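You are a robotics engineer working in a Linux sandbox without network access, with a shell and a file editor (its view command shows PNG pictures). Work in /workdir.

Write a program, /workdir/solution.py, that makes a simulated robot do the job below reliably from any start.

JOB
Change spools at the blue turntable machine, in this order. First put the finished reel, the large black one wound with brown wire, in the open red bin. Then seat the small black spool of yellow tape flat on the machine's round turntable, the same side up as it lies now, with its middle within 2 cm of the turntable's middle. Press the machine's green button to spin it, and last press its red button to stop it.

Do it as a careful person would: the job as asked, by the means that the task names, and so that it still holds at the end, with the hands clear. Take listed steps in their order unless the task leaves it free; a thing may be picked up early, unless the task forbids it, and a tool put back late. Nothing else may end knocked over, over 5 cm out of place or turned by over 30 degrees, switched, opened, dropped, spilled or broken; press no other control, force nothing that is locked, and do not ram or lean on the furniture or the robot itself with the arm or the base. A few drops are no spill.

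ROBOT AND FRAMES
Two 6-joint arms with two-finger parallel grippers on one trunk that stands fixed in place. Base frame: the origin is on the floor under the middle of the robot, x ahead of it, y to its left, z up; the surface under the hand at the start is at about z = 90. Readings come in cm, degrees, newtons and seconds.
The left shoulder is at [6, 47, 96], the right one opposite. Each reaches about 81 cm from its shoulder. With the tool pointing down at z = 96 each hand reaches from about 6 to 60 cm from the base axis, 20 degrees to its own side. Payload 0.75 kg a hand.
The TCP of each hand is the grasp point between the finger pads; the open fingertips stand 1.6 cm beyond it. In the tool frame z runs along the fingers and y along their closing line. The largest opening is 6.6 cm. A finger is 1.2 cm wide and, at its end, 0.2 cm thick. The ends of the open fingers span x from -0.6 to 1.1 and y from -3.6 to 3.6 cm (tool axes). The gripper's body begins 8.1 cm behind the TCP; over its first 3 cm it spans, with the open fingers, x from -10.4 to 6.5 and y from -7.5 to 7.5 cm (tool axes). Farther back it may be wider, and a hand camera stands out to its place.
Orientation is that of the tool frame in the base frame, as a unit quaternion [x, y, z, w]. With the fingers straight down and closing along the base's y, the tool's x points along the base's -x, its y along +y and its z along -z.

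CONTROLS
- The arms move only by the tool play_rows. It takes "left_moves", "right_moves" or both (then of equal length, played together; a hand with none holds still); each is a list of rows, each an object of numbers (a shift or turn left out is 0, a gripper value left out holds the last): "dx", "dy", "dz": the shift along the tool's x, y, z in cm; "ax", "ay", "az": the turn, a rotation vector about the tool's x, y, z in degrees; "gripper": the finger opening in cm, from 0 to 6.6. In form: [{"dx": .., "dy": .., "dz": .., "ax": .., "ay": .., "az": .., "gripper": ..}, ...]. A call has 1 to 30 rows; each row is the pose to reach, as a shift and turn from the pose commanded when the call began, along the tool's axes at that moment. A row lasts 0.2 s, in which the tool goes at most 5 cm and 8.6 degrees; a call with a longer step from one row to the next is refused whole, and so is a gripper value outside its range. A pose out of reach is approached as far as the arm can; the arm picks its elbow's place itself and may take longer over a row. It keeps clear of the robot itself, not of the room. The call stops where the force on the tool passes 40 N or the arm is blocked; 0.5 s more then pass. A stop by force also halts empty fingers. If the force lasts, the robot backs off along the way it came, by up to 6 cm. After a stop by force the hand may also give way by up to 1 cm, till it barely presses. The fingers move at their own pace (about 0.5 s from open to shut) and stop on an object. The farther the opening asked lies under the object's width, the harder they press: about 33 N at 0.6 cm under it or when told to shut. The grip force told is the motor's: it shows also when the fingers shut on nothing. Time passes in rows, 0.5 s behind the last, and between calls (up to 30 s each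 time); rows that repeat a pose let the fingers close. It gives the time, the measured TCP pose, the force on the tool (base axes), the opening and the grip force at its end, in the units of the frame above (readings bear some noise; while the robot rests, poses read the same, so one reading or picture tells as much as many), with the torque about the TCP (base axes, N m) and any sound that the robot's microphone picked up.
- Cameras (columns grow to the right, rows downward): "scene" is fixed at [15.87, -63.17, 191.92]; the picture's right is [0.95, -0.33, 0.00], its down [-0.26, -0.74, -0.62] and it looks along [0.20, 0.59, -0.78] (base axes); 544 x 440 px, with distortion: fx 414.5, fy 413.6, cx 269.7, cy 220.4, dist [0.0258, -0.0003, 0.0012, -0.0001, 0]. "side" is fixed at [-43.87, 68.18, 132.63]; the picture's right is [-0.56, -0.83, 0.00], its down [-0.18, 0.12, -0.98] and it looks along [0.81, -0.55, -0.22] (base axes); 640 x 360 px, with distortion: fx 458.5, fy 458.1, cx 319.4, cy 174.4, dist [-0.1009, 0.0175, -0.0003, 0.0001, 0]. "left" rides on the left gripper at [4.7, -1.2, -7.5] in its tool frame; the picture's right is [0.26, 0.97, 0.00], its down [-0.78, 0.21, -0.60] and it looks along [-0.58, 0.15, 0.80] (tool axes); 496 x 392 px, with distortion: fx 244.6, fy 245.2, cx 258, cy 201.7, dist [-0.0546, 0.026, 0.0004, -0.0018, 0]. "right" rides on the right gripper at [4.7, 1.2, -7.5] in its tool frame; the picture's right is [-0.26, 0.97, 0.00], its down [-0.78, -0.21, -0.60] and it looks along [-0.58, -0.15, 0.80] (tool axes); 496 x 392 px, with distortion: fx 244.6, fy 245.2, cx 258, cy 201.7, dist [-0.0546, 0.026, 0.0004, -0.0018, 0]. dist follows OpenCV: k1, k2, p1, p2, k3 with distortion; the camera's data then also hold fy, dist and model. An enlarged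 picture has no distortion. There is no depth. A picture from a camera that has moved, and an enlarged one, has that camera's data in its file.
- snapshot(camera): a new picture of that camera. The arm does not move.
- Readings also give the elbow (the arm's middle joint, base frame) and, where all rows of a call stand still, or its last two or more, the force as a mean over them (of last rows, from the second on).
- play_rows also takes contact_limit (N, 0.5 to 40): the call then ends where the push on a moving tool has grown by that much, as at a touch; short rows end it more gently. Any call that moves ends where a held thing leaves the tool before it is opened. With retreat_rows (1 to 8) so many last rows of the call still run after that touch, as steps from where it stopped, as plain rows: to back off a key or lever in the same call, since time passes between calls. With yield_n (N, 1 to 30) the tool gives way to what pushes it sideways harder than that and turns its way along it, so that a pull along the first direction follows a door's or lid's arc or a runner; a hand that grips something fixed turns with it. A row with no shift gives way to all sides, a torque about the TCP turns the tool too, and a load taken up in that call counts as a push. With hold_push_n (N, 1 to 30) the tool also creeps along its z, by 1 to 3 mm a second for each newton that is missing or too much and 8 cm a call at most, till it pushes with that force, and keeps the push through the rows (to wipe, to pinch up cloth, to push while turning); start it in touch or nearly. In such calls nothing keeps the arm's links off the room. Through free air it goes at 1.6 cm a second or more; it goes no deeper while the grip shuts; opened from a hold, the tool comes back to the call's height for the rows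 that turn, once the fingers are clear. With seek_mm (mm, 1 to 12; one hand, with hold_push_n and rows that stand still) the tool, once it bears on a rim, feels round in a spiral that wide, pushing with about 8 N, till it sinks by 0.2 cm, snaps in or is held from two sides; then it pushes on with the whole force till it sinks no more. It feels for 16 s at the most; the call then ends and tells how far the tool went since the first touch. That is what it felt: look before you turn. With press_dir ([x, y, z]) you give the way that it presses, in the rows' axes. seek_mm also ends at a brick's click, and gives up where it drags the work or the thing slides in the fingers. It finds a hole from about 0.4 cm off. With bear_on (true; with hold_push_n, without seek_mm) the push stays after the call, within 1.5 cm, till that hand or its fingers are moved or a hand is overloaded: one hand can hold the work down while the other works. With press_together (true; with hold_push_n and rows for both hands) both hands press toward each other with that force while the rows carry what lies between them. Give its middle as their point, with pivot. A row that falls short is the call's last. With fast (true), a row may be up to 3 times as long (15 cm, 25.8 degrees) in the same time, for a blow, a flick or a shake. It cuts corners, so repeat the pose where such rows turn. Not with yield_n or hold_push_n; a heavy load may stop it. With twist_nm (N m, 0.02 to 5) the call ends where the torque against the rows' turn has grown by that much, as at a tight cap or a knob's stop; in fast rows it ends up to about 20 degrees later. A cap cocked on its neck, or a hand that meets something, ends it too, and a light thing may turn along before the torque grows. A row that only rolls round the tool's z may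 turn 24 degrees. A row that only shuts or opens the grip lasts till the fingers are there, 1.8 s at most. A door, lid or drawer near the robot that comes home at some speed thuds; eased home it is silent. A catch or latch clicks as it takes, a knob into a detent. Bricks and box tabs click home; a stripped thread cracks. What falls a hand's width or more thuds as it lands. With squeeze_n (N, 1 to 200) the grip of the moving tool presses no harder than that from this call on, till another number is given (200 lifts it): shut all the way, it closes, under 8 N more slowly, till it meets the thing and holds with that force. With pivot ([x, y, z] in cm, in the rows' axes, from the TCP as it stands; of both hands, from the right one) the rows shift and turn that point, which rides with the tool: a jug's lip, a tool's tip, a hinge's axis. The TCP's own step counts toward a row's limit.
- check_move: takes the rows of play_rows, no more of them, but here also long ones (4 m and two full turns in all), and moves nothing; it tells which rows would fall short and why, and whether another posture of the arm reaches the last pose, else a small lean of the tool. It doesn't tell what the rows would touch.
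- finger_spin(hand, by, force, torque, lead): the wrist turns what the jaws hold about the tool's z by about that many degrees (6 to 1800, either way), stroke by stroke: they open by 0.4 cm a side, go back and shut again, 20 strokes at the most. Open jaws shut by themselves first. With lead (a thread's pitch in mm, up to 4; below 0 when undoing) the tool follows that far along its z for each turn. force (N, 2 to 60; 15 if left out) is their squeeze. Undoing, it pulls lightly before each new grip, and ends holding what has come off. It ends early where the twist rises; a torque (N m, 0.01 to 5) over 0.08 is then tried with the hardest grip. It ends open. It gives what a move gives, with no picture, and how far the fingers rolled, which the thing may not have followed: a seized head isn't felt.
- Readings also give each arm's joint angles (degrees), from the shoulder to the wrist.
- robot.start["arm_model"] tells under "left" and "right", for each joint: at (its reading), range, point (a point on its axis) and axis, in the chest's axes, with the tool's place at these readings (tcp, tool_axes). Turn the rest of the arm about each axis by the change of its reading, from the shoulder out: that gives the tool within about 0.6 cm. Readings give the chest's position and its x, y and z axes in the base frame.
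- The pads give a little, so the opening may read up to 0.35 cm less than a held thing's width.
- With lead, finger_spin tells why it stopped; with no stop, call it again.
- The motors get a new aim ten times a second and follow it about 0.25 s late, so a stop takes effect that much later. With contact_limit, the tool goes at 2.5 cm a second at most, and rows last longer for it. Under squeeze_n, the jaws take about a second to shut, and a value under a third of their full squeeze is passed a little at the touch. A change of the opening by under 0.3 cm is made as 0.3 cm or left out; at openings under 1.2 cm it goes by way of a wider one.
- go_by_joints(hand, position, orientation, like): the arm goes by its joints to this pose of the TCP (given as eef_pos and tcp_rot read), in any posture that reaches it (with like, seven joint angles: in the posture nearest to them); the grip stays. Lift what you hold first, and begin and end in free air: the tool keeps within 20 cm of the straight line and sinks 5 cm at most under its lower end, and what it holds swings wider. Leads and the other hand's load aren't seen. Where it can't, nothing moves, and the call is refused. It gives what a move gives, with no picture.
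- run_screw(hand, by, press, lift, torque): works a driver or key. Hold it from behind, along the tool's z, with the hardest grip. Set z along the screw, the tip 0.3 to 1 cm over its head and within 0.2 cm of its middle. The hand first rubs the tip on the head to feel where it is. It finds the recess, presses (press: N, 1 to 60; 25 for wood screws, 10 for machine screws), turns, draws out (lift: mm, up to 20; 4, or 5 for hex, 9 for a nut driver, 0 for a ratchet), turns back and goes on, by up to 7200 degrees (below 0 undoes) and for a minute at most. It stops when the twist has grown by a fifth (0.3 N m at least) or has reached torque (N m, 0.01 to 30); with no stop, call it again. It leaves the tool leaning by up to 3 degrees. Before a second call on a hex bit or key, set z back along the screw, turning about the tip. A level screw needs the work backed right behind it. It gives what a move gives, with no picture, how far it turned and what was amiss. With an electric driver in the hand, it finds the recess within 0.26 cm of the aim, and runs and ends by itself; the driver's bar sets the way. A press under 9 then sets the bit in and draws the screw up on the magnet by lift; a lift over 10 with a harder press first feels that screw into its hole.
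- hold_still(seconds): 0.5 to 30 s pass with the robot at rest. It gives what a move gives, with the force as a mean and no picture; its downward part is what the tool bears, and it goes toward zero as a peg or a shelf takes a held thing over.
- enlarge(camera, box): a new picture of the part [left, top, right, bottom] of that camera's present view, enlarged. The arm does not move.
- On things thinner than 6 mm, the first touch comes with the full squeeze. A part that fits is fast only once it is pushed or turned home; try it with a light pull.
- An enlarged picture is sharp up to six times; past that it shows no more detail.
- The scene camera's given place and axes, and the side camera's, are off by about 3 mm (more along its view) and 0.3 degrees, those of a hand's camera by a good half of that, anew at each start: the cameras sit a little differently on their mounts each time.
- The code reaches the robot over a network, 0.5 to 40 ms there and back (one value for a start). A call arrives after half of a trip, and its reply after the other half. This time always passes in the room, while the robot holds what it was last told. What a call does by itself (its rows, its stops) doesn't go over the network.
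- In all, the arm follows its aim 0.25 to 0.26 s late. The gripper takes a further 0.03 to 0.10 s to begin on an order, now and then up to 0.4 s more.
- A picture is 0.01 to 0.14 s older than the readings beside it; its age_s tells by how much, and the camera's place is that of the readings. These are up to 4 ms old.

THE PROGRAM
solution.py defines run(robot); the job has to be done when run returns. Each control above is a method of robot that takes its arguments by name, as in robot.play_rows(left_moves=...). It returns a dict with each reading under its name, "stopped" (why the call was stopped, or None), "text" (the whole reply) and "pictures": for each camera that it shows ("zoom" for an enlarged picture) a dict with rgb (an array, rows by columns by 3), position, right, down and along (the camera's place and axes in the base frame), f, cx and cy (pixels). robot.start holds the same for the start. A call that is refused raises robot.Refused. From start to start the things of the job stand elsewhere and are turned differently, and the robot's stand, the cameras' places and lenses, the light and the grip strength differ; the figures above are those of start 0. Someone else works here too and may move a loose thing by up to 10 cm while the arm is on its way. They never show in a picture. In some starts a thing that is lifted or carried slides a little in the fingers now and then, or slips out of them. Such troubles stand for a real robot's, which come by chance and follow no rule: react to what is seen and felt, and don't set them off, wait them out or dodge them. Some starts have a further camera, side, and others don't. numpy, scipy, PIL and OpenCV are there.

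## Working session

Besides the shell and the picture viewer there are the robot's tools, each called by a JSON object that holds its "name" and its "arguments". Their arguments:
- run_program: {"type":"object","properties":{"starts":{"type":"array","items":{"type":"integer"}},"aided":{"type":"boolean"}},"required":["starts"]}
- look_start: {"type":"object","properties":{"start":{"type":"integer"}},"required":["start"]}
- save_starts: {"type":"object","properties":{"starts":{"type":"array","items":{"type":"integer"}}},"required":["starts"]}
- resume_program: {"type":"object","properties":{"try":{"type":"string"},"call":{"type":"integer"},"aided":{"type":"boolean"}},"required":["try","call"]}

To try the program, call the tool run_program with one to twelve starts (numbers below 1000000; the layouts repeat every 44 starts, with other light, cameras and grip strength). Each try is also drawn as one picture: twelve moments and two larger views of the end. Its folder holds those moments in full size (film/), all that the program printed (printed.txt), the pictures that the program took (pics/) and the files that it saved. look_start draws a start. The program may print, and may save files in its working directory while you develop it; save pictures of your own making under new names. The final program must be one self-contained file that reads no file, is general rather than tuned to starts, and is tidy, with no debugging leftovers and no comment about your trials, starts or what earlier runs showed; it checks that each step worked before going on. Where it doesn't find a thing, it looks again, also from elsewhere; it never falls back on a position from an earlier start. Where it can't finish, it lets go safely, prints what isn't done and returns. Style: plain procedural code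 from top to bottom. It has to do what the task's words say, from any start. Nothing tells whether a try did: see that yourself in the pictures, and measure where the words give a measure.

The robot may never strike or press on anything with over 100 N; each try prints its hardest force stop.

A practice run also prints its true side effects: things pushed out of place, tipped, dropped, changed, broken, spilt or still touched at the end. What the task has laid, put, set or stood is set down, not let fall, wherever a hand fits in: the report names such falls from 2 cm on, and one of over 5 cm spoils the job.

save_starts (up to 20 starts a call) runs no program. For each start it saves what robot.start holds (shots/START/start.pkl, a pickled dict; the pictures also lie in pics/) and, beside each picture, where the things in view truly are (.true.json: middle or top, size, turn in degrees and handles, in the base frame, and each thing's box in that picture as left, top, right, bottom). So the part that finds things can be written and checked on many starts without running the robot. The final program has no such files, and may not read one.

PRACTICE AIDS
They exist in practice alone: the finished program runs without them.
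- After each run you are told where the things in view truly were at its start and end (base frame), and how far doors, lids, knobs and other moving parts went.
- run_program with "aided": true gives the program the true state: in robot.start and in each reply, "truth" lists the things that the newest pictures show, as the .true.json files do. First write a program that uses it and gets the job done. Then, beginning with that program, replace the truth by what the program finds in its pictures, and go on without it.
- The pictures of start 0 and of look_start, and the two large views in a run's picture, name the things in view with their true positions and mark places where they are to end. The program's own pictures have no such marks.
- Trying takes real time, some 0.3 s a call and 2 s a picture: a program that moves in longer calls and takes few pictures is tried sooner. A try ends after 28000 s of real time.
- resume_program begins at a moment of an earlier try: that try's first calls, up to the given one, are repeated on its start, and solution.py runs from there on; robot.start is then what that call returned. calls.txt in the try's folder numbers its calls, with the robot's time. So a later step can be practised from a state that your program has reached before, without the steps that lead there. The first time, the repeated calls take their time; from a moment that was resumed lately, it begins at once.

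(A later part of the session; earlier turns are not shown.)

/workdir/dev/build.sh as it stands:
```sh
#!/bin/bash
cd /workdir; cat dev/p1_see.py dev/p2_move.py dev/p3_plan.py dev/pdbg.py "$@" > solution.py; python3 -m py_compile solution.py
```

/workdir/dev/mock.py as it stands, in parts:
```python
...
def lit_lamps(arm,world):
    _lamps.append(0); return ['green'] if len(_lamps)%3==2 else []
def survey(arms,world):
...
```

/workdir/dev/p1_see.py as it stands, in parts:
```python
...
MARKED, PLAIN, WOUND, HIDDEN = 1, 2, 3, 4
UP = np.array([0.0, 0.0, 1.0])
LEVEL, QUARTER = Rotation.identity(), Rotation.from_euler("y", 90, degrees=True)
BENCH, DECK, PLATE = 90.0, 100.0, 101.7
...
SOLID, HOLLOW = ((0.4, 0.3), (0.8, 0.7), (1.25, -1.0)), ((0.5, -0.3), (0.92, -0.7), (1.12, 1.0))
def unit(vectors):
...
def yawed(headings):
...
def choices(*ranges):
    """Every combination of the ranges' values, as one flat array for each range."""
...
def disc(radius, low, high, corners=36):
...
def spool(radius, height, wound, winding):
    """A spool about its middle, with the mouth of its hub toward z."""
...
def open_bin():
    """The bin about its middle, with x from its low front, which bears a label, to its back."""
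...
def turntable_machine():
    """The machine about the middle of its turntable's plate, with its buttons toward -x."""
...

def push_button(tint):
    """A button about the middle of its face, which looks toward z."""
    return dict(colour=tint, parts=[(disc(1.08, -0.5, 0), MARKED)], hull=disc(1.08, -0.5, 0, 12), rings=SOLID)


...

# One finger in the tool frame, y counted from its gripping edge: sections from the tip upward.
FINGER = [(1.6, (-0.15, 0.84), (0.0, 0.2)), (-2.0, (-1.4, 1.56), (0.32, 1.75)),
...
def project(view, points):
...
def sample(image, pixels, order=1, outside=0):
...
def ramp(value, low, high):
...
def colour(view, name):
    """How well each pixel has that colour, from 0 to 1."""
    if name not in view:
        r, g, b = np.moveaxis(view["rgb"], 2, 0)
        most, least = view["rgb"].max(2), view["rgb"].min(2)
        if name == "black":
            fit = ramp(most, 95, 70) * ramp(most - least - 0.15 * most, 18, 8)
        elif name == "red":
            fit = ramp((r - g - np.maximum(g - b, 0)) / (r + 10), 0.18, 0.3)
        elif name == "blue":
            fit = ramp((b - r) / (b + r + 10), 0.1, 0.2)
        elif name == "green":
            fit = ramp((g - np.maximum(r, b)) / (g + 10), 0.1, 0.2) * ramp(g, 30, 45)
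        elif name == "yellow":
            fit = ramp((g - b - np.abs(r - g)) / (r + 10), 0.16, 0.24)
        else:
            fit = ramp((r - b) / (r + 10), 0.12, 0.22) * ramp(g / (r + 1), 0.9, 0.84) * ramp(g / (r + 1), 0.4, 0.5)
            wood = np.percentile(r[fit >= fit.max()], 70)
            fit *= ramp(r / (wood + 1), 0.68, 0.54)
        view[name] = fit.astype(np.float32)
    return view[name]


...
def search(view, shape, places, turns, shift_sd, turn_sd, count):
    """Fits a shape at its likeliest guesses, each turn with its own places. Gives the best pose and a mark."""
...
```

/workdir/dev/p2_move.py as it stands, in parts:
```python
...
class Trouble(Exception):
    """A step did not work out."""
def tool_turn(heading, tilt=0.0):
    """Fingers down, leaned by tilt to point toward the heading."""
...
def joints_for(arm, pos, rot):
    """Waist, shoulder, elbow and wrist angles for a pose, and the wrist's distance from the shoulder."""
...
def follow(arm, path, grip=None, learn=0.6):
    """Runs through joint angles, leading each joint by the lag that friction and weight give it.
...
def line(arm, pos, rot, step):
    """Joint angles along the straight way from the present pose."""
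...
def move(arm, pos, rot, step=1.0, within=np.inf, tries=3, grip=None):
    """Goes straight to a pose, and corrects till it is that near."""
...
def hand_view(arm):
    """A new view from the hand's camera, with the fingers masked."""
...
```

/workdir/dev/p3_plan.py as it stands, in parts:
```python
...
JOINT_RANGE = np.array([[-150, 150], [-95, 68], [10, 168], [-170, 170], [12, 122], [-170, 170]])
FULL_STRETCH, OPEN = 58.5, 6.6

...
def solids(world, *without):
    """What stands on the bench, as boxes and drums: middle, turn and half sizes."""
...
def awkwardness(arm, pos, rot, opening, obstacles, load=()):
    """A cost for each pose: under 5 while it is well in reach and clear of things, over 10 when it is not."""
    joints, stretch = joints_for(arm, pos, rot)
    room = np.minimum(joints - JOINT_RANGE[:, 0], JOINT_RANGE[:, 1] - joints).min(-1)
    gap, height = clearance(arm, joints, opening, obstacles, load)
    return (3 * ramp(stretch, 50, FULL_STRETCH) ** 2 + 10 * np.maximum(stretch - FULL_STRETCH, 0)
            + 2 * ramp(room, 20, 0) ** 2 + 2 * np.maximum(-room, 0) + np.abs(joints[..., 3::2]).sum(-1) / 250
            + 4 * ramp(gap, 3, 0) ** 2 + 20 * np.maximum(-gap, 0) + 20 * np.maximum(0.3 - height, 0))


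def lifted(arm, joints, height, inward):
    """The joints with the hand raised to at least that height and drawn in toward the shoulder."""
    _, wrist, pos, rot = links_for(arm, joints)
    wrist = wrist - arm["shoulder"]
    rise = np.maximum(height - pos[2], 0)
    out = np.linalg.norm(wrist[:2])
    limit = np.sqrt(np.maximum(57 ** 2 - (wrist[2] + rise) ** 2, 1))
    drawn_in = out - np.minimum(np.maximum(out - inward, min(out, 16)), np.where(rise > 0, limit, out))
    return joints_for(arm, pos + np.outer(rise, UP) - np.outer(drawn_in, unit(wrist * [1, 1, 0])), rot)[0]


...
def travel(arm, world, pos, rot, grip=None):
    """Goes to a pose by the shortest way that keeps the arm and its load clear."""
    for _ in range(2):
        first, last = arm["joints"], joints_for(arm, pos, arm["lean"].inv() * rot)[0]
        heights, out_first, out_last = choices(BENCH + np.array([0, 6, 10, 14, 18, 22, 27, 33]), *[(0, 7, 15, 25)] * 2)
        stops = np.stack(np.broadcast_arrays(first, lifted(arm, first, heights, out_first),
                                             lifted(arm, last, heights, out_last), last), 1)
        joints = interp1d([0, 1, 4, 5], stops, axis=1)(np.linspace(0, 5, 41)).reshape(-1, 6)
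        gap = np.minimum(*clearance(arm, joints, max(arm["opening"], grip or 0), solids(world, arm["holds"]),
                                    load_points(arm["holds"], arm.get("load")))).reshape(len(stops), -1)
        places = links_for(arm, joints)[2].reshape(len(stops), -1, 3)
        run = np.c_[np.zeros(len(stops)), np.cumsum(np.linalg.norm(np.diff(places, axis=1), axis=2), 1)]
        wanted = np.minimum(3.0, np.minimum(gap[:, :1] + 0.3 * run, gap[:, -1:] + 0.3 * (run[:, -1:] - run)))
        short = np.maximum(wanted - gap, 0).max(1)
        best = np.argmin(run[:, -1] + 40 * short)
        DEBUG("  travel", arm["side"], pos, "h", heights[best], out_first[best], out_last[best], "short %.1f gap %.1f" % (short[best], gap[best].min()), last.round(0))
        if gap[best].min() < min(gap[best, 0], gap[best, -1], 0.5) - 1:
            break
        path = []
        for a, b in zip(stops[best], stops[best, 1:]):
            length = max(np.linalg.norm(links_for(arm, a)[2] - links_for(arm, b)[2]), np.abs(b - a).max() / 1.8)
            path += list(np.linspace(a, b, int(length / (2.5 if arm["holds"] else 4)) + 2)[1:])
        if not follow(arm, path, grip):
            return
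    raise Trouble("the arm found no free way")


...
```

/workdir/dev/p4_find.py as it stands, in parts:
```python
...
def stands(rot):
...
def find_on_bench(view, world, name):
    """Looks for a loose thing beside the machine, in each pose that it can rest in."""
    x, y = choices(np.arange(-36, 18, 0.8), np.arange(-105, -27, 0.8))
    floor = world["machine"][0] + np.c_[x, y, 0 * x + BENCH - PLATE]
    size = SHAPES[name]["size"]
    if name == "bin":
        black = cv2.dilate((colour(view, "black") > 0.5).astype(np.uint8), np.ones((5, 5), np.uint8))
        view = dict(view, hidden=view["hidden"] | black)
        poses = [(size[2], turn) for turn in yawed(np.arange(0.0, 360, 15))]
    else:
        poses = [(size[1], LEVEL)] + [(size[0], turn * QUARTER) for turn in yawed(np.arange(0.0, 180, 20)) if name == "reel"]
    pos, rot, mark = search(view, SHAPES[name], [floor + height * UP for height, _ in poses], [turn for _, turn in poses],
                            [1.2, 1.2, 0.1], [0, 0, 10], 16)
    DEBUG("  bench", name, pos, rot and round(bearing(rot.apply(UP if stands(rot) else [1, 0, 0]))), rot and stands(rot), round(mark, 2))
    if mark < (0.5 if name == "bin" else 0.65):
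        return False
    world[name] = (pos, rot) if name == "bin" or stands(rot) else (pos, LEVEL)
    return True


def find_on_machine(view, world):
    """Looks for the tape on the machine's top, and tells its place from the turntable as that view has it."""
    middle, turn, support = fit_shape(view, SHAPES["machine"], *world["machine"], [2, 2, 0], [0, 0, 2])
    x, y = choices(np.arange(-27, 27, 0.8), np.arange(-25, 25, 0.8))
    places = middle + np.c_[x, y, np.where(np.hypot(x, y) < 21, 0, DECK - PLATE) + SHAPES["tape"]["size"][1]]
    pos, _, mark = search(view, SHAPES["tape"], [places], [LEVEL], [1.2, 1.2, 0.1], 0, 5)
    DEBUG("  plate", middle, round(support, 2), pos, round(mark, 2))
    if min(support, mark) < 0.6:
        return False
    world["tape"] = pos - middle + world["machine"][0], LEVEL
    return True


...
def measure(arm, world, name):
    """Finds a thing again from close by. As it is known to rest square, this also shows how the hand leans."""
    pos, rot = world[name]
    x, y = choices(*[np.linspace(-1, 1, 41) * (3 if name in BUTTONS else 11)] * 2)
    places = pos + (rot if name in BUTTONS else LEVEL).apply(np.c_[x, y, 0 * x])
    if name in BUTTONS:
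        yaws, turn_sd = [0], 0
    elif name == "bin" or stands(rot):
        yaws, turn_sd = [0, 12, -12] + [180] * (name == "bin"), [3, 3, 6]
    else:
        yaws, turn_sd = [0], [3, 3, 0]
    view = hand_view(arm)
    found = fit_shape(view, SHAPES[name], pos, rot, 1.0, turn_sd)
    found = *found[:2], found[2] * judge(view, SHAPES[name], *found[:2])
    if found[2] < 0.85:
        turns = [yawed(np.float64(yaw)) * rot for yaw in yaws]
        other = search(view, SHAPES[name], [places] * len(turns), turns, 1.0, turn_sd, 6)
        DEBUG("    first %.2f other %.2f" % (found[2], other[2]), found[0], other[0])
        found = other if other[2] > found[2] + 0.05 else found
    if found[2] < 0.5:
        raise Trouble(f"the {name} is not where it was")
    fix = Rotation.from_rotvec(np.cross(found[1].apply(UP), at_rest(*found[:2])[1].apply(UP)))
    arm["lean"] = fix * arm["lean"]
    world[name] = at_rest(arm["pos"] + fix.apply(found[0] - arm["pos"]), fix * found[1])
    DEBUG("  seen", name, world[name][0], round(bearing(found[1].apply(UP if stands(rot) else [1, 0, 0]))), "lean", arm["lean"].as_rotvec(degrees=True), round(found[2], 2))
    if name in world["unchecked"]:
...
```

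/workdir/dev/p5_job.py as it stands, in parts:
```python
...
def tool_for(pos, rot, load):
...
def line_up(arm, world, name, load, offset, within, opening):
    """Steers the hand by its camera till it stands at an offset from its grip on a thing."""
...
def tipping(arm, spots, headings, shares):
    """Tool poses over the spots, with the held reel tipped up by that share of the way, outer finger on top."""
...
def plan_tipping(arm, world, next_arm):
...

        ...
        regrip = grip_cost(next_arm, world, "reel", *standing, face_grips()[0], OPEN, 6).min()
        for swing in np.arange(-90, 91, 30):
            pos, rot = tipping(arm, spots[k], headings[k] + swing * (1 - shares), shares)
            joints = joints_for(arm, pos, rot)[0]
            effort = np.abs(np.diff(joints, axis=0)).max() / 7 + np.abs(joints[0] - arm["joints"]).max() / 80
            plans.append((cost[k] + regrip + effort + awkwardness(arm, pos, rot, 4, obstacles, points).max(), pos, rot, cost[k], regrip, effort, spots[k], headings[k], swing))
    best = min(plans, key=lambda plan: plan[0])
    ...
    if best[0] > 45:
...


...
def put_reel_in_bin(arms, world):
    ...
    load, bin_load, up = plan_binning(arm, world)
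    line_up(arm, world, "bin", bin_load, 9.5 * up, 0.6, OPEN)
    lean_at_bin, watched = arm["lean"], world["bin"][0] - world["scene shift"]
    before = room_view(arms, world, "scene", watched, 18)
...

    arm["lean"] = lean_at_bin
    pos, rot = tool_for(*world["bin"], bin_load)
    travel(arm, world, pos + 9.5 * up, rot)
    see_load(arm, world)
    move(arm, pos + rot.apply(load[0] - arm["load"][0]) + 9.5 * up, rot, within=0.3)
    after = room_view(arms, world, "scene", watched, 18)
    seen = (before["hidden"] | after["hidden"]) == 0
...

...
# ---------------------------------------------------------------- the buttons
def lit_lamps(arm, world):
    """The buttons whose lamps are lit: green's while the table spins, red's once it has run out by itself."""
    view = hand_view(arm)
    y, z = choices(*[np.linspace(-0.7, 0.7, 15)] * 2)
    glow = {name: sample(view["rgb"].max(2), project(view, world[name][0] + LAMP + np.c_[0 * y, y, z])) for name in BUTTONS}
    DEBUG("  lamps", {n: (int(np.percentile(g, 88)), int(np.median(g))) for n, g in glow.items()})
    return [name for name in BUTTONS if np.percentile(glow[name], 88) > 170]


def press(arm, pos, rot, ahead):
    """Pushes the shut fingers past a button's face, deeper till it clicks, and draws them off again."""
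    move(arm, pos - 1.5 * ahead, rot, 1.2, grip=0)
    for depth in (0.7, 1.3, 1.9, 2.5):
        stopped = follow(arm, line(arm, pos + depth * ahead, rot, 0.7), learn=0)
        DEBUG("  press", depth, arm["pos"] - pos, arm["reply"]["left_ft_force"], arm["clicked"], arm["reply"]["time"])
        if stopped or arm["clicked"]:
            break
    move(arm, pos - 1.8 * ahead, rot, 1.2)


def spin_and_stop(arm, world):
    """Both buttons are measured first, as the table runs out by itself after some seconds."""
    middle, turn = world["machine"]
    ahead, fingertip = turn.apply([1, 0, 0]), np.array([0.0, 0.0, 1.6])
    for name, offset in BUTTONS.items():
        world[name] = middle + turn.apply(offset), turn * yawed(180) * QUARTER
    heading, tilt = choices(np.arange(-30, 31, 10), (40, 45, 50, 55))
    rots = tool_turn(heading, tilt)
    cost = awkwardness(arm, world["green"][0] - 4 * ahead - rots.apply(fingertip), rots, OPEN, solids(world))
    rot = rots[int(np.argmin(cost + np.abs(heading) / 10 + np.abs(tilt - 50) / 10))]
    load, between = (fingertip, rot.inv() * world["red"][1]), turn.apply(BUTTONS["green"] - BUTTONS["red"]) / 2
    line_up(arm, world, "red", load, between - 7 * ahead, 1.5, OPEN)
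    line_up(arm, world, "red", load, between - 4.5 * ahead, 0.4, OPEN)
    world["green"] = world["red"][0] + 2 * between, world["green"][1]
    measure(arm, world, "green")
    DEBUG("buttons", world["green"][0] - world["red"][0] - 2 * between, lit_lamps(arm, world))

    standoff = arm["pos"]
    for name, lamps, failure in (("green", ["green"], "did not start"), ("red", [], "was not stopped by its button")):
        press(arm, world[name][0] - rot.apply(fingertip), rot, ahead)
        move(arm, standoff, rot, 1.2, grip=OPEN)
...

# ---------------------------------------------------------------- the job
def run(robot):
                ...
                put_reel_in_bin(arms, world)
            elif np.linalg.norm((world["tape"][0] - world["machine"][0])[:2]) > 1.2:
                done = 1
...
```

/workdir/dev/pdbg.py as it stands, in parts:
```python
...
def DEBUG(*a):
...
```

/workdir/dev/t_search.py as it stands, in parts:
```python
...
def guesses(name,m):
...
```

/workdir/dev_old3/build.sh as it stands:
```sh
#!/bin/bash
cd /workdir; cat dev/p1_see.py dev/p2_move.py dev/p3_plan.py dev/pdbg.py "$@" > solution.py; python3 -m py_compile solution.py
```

View /workdir/v/x.png

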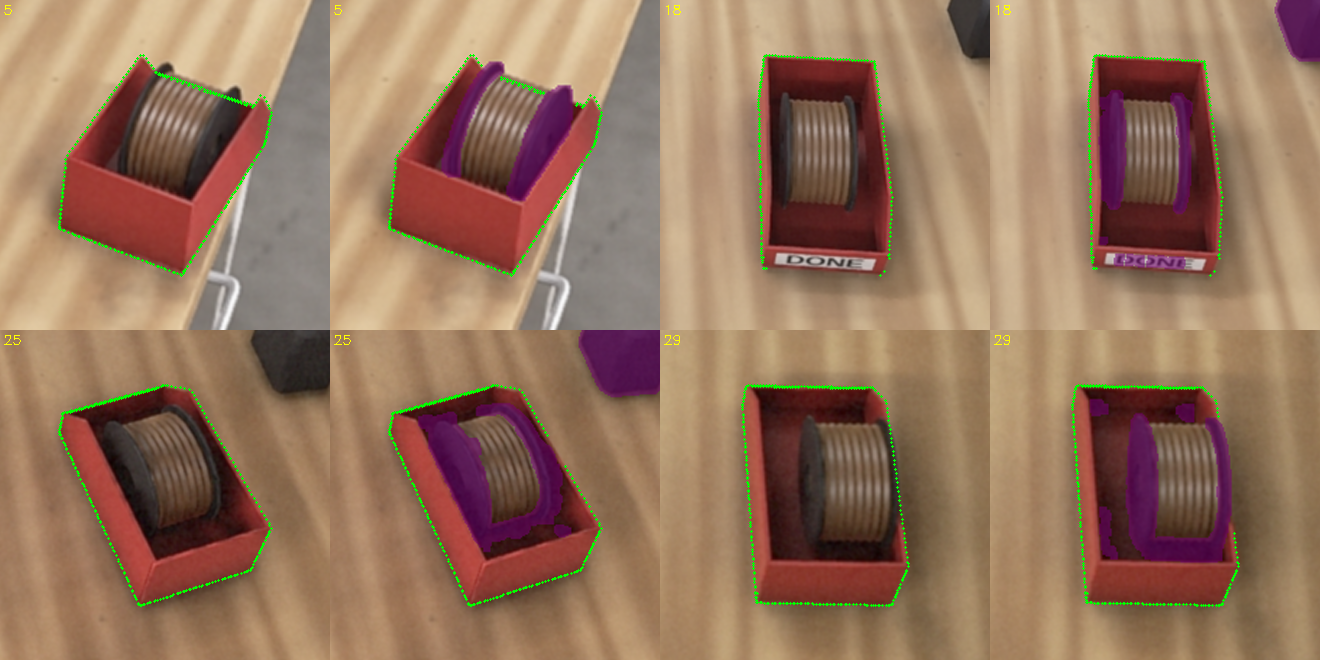

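```bash
cd /workdir && python3 - <<'EOF'
def sub(f,a,b,n=1):
    s=open(f).read(); assert s.count(a)>=1,(f,a); open(f,'w').write(s.replace(a,b) if n==0 else s.replace(a,b,n))
def between(f,a,b,new):
    s=open(f).read(); i=s.index(a); j=s.index(b,i); open(f,'w').write(s[:i]+new+s[j:])
P1,P2,P3,P4,P5=['dev/'+n+'.py' for n in ('p1_see','p2_move','p3_plan','p4_find','p5_job')]
between(P1,'def push_button','# One finger','''def button_pair():
    """The red button about the middle of its face, which looks toward z, with the green one beside it."""
    return dict(colour="red or green", parts=[(disc(1.08, -0.5, 0) + place, MARKED) for place in BUTTONS.values()],
                hull=disc(1.08, -0.5, 0, 12), rings=SOLID)


# The buttons within their pair, from a button to its lamp, and from the middle of the plate to the pair.
BUTTONS = {"green": np.array([0.0, -4.8, 0.0]), "red": np.zeros(3)}
TO_LAMP, TO_BUTTONS = np.array([-2.5, 0.0, -1.0]), np.array([-29.3, -18.4, -6.7])
SHAPES = {"reel": spool(4.96, 6.0, 4.42, "brown"), "tape": spool(3.16, 2.8, 2.83, "yellow"), "bin": open_bin(),
          "machine": turntable_machine(), "button pair": button_pair()}

''')
sub(P1,'''        elif name == "green":
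            fit = ramp((g - np.maximum(r, b)) / (g + 10), 0.1, 0.2) * ramp(g, 30, 45)
''','''        elif name == "red or green":
            fit = np.maximum(colour(view, "red"), ramp((g - np.maximum(r, b)) / (g + 10), 0.1, 0.2) * ramp(g, 30, 45))
''')
between(P4,'    x, y = choices(*[np.linspace(-1, 1, 41)','    view = hand_view(arm)','''    x, y = choices(*[np.linspace(-11, 11, 41)] * 2)
    places = pos + np.c_[x, y, 0 * x]
    if name == "button pair":
        places, yaws, turn_sd = pos + 0.3 * np.c_[0 * x, x, y], [0], [3, 0, 0]
    elif name == "bin" or stands(rot):
        yaws, turn_sd = [0, 12, -12] + [180] * (name == "bin"), [3, 3, 6]
    else:
        yaws, turn_sd = [0], [3, 3, 0]
''')
# plate: free height
sub(P4,'*world["machine"], [2, 2, 0], [0, 0, 2])','*world["machine"], 2, [0, 0, 2])')
# bin: also from where it last was
sub(P4,'''    pos, rot, mark = search(view, SHAPES[name], [floor + height * UP for height, _ in poses], [turn for _, turn in poses],
                            [1.2, 1.2, 0.1], [0, 0, 10], 16)
''','''    guesses = [([floor + height * UP for height, _ in poses], [turn for _, turn in poses])]
    if name == "bin" and name in world:
        guesses.append(([world[name][0][None]], [world[name][1]]))
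    pos, rot, mark = max((search(view, SHAPES[name], places, turns, [1.2, 1.2, 0.1], [0, 0, 10], 16)
                          for places, turns in guesses), key=lambda fit: fit[2])
''')
between(P5,'def lit_lamps','# ---------------------------------------------------------------- the job','''def lit_lamps(arm, world):
    """The buttons whose lamps are lit: green's while the table spins, red's once it has run out by itself."""
    view, (pos, rot) = hand_view(arm), world["button pair"]
    x, y = choices(*[np.linspace(-0.7, 0.7, 15)] * 2)
    glow = {name: sample(view["rgb"].max(2), project(view, pos + rot.apply(place + TO_LAMP + np.c_[x, y, 0 * x])))
            for name, place in BUTTONS.items()}
    DEBUG("  lamps", {n: (int(np.percentile(g, 88)), int(np.median(g))) for n, g in glow.items()})
    return [name for name in BUTTONS if np.percentile(glow[name], 88) > 170]


def press(arm, pos, rot, ahead, first_depth):
    """Pushes the shut fingers on a button, a little deeper each time till it clicks. Gives that depth."""
    move(arm, pos - 1.5 * ahead, rot, 1.2, grip=0)
    for depth in np.arange(first_depth, 2.5, 0.3):
        stopped = follow(arm, line(arm, pos + depth * ahead, rot, 0.6), learn=0)
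        DEBUG("  press", round(depth, 1), arm["pos"] - pos, arm["reply"]["left_ft_force"], arm["clicked"], arm["reply"]["time"])
        if stopped or arm["clicked"]:
            break
    follow(arm, line(arm, pos - 1.8 * ahead, rot, 1.2), learn=0)
    return depth


def spin_and_stop(arm, world):
    """Both buttons are measured first, as the table runs out by itself after some seconds."""
    middle, turn = world["machine"]
    ahead, fingertip = turn.apply([1, 0, 0]), np.array([0.0, 0.0, 1.6])
    pair, facing = world["button pair"] = middle + turn.apply(TO_BUTTONS), turn * yawed(180) * QUARTER
    between = facing.apply(BUTTONS["green"] / 2)
    heading, tilt = choices(np.arange(-30, 31, 10), (40, 45, 50, 55))
    rots = tool_turn(heading, tilt)
    cost = awkwardness(arm, pair + 2 * between - 4 * ahead - rots.apply(fingertip), rots, OPEN, solids(world))
    rot = rots[int(np.argmin(cost + np.abs(heading) / 10 + np.abs(tilt - 50) / 10))]
    for distance, within in ((7, 1.5), (4.5, 0.4)):
        line_up(arm, world, "button pair", (fingertip, rot.inv() * facing), between - distance * ahead, within, OPEN)

    standoff, depth = arm["pos"], 0.1
    for name, lamps, failure in (("green", ["green"], "did not start"), ("red", [], "was not stopped by its button")):
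        face = world["button pair"][0] + facing.apply(BUTTONS[name])
        depth = press(arm, face - rot.apply(fingertip), rot, ahead, depth - 0.3)
        move(arm, standoff, rot, 1.2, grip=OPEN)
        if lit_lamps(arm, world) != lamps:
            raise Trouble(f"the turntable {failure}")
        DEBUG("  time", arm["reply"]["time"])


''')
sub(P5,'[:2]) > 1.2:','[:2]) > (1.3 if done < 3 else 1.7):')
# travel swing
sub(P3,'def lifted(arm, joints, height, inward):\n    """The joints with the hand raised to at least that height and drawn in toward the shoulder."""','def lifted(arm, joints, height, inward, swing):\n    """The joints with the hand raised to at least that height, drawn in toward the shoulder and swung aside."""')
sub(P3,'''    return joints_for(arm, pos + np.outer(rise, UP) - np.outer(drawn_in, unit(wrist * [1, 1, 0])), rot)[0]
''','''    joints = joints_for(arm, pos + np.outer(rise, UP) - np.outer(drawn_in, unit(wrist * [1, 1, 0])), rot)[0]
    joints[:, 0] += swing
    return joints
''')
sub(P3,'''        heights, out_first, out_last = choices(BENCH + np.array([0, 6, 10, 14, 18, 22, 27, 33]), *[(0, 7, 15, 25)] * 2)
        stops = np.stack(np.broadcast_arrays(first, lifted(arm, first, heights, out_first),
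                                             lifted(arm, last, heights, out_last), last), 1)
''','''        heights, in_first, in_last, swing = choices(BENCH + np.array([0, 6, 10, 14, 18, 22, 27, 33]),
                                                    (0, 7, 15, 25), (0, 7, 15, 25), (0, 6, -6))
        stops = np.stack(np.broadcast_arrays(first, lifted(arm, first, heights, in_first, swing),
                                             lifted(arm, last, heights, in_last, 0), last), 1)
''')
sub(P3,'out_first[best], out_last[best]','in_first[best], in_last[best], swing[best]')
sub(P3,'''    return (3 * ramp(stretch, 50, FULL_STRETCH) ** 2 + 10 * np.maximum(stretch - FULL_STRETCH, 0)''','''    return (2 * ramp(stretch, 50, EASY_STRETCH) ** 2 + 2.5 * np.maximum(stretch - EASY_STRETCH, 0) ** 2''')
sub(P3,'FULL_STRETCH, OPEN = 58.5, 6.6','EASY_STRETCH, OPEN = 56.5, 6.6')
# look at the bin from further back
sub(P5,'''    line_up(arm, world, "bin", bin_load, 9.5 * up, 0.6, OPEN)
''','''    pos, rot = tool_for(*world["bin"], bin_load)
    offsets = 9.5 * up - np.outer([10, 5, 0], rot.apply([-0.6, 0, 0.8]) * [1, 1, 0])
    cost = awkwardness(arm, pos + offsets, rot * yawed(np.zeros(3)), OPEN, solids(world)) + [0, 3, 6]
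    line_up(arm, world, "bin", bin_load, offsets[np.argmin(cost)], 1.0, OPEN)
''')
# tipping may begin nearer to the shoulder
sub(P5,'''        for swing in np.arange(-90, 91, 30):
            pos, rot = tipping(arm, spots[k], headings[k] + swing * (1 - shares), shares)
''','''        inward = unit((arm["shoulder"] - spots[k]) * [1, 1, 0]) + 0.5 * UP
        for swing, draw in zip(*choices(np.arange(-90, 91, 30), (0, 8))):
            pos, rot = tipping(arm, spots[k] + np.outer(draw * (1 - shares), inward), headings[k] + swing * (1 - shares), shares)
''')
sub(P5,'np.abs(joints[0] - arm["joints"]).max() / 80','np.abs(joints[0] - arm["joints"]).max() / 80 + draw / 10')
sub(P5,'spots[k], headings[k], swing))','spots[k], headings[k], swing, draw, joints_for(arm, pos, rot)[1].max().round(1)))')
EOF
dev/build.sh dev/p4_find.py dev/p5_job.py && sed -i "s/return \['green'\] if len(_lamps)%3==2 else \[\]/return ['green'] if len(_lamps)%2==1 else []/" dev/mock.py && (timeout 560 python3 dev/mock.py $(seq 0 31) | grep -v Done | tr '\n' ';') && python3 dev/plans.py
```

```text
0 calls 73 secs 6.1;1 calls 73 secs 6.1;2 calls 90 secs 8.1;3 calls 75 secs 6.2;4 calls 77 secs 6.0;5 calls 90 secs 8.1;6 calls 74 secs 6.3;7 calls 74 secs 6.3;8 calls 91 secs 8.2;9 calls 74 secs 6.1;10 calls 73 secs 6.1;11 calls 71 secs 6.3;12 calls 79 secs 6.2;13 calls 72 secs 6.1;14 calls 74 secs 6.1;15 calls 74 secs 6.0;16 calls 91 secs 7.8;17 calls 92 secs 7.6;18 calls 72 secs 6.0;19 calls 75 secs 6.1;20 calls 71 secs 6.2;21 calls 74 secs 5.9;22 calls 74 secs 6.2;23 calls 73 secs 6.5;24 calls 90 secs 8.4;25 calls 79 secs 6.4;26 calls 92 secs 7.9;27 calls 75 secs 5.8;28 calls 89 secs 7.7;29 calls 75 secs 6.5;30 calls 75 secs 6.3;31 calls 90 secs 8.3;
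 0 W r t0 0.0 | T [2.2 1. 0.1 0.6] [ 39. -25. 90.] -30.0 -30.0 0.0 46.5 | B t15 l0 3.8 | S l 4.4 d4.4 t30
 1 W r t0 1.1 | T [3.9 1.6 0.1 1.3] [ 33. -17. 90.] -15.0 -90.0 0.0 51.1 | B t0 l0 3.0 | S l 6.2 d6.2 t30
 2 W r t35 2.9 | T [3.3 1.6 0. 1.2] [ 36. -16. 90.] 135.0 30.0 0.0 41.8 | B t0 l-21 10.9 | S r 6.8 d9.3 t30 | S l 4.2 d4.2 t30
 3 W r t45 4.7 | T [5.9 3.3 0.1 1.8] [ 38. -40. 90.] -60.0 -60.0 0.0 30.6 | B t0 l0 2.9 | S l 6.1 d6.1 t40
 4 W r t35 2.4 | T [4.4 2.7 0. 1.2] [ 48. -47. 90.] 90.0 30.0 0.0 41.1 | B t-15 l-14 8.3 | S l 13.0 d13.0 t58
 5 W r t20 1.4 | T [3.7 2.3 0. 1. ] [ 50. -60. 90.] -105.0 -30.0 0.0 49.1 | B t0 l0 3.0 | S r 8.5 d67.7 t30 | S l 6.3 d6.3 t40
 6 W r t35 2.7 | T [4.9 3.1 0. 1.3] [ 46. -55. 90.] 75.0 30.0 0.0 39.3 | B t0 l0 2.8 | S l 7.5 d7.5 t46
 7 W r t0 0.6 | T [4.1 1.5 0.1 1.5] [ 36. -22. 90.] -15.0 -90.0 0.0 49.0 | B t0 l0 2.7 | S l 6.0 d6.0 t40
 8 W r t0 0.9 | T [2.9 1.1 0.2 1.1] [ 36. -19. 90.] -15.0 -90.0 0.0 51.5 | B t0 l0 2.9 | S r 8.5 d19.2 t40 | S l 4.2 d4.2 t30
 9 W r t20 1.4 | T [2.4 1. 0.1 0.9] [ 36. -12. 90.] -30.0 -30.0 0.0 47.4 | B t-30 l0 6.7 | S l 4.7 d4.7 t30
10 W r t0 0.0 | T [3.3 2. 0.2 0.7] [ 33. -16. 90.] -15.0 -30.0 0.0 47.8 | B t0 l0 2.7 | S l 4.2 d4.2 t30
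11 W r t20 1.8 | T [3.6 2.1 0. 1. ] [ 51. -42. 90.] 90.0 30.0 0.0 47.6 | B t0 l0 2.7 | S l 4.0 d4.0 t30
12 W r t0 0.1 | T [4.4 1.4 0.1 2. ] [ 33. -19. 90.] -15.0 -90.0 0.0 49.6 | B t0 l0 3.0 | S l 4.9 d4.9 t30
13 W r t20 1.5 | T [2.5 1. 0.1 0.9] [ 36. -12. 90.] -30.0 -30.0 0.0 47.5 | B t30 l0 5.4 | S l 6.9 d6.9 t30
14 W r t35 2.9 | T [4.6 2.7 0. 1.3] [ 43. -46. 90.] -90.0 -30.0 0.0 37.5 | B t30 l0 5.5 | S l 7.8 d7.8 t46
15 W r t0 1.0 | T [3.1 1.2 0.2 1.2] [ 33. -15. 90.] 105.0 90.0 0.0 51.8 | B t15 l-7 5.8 | S l 4.4 d4.4 t30
16 W r t20 1.4 | T [2.8 1.3 0. 1. ] [ 33. -10. 90.] -30.0 -30.0 0.0 48.0 | B t0 l0 2.9 | S r 8.8 d22.1 t40 | S l 4.2 d4.2 t30
17 W r t0 0.2 | T [2.6 1.1 0.2 0.8] [ 38. -18. 90.] -15.0 -60.0 0.0 51.0 | B t15 l0 4.0 | S r 8.5 d15.1 t30 | S l 6.3 d6.3 t40
18 W r t20 1.3 | T [2.7 1.2 0. 0.9] [ 33. -12. 90.] -30.0 -30.0 0.0 46.4 | B t0 l0 2.9 | S l 6.3 d6.3 t30 <s1.3 g0.2>
19 W r t0 0.0 | T [4.7 1.4 0.1 2.2] [ 33. -17. 90.] -15.0 -90.0 0.0 51.1 | B t0 l0 2.7 | S l 6.0 d6.0 t30
20 W r t20 1.3 | T [2.4 0.9 0.1 0.9] [ 36. -14. 90.] -30.0 -30.0 0.0 45.9 | B t0 l0 2.7 | S l 5.6 d5.6 t30
21 W r t0 1.0 | T [3.9 1.5 0.2 1.4] [ 42. -28. 90.] -30.0 -90.0 0.0 50.8 | B t0 l0 2.7 | S l 6.4 d6.4 t30
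22 W r t45 3.8 | T [4.9 2.4 0.1 1.9] [ 50. -44. 90.] 105.0 30.0 0.0 42.4 | B t0 l0 3.6 | S l 5.8 d5.8 t40
23 W r t35 2.5 | T [4.2 2.5 0. 1.1] [ 51. -47. 90.] 90.0 30.0 0.0 43.6 | B t0 l0 2.8 | S l 5.4 d5.4 t30
24 W r t0 0.0 | T [2.2 0.9 0.2 0.6] [ 33. -16. 90.] -15.0 -30.0 0.0 47.8 | B t0 l0 2.8 | S r 6.4 d6.5 t30 | S l 4.2 d4.2 t30
25 W l t20 4.1 | T [7.7 3.3 0.2 1.9] [ 33. -10. 90.] 0.0 30.0 8.0 56.7 | B t0 l7 5.3 | S l 4.0 d4.0 t30
26 W r t0 0.8 | T [3. 1. 0.2 1.2] [ 43. -31. 90.] 75.0 90.0 0.0 50.1 | B t0 l-14 7.0 | S r 14.5 d296.9 t52 | S l 7.6 d7.6 t46
27 W r t20 1.3 | T [2.6 1.1 0.1 0.9] [ 36. -13. 90.] -30.0 -30.0 0.0 46.6 | B t0 l0 3.0 | S l 4.6 d4.6 t30
28 W r t0 0.0 | T [2.3 1. 0.1 0.6] [ 36. -26. 90.] -30.0 -30.0 0.0 44.1 | B t0 l0 2.8 | S r 8.6 d45.7 t30 | S l 6.4 d6.4 t40
29 W l t35 4.4 | T [8.4 3.8 0.7 2.4] [ 38. -13. 90.] -120.0 -30.0 8.0 55.4 | B t-30 l21 25.3 | S l 14.7 d14.7 t52
30 W r t20 1.3 | T [3.6 2. 0.1 1. ] [ 33. -13. 90.] 150.0 0.0 0.0 46.5 | B t0 l0 2.9 | S l 5.6 d5.6 t40
31 W r t0 0.8 | T [3.2 1.4 0.1 1.2] [ 33. -13. 90.] -15.0 -60.0 0.0 52.3 | B t0 l0 2.8 | S r 8.1 d14.1 t40 | S l 4.2 d4.2 t30
```

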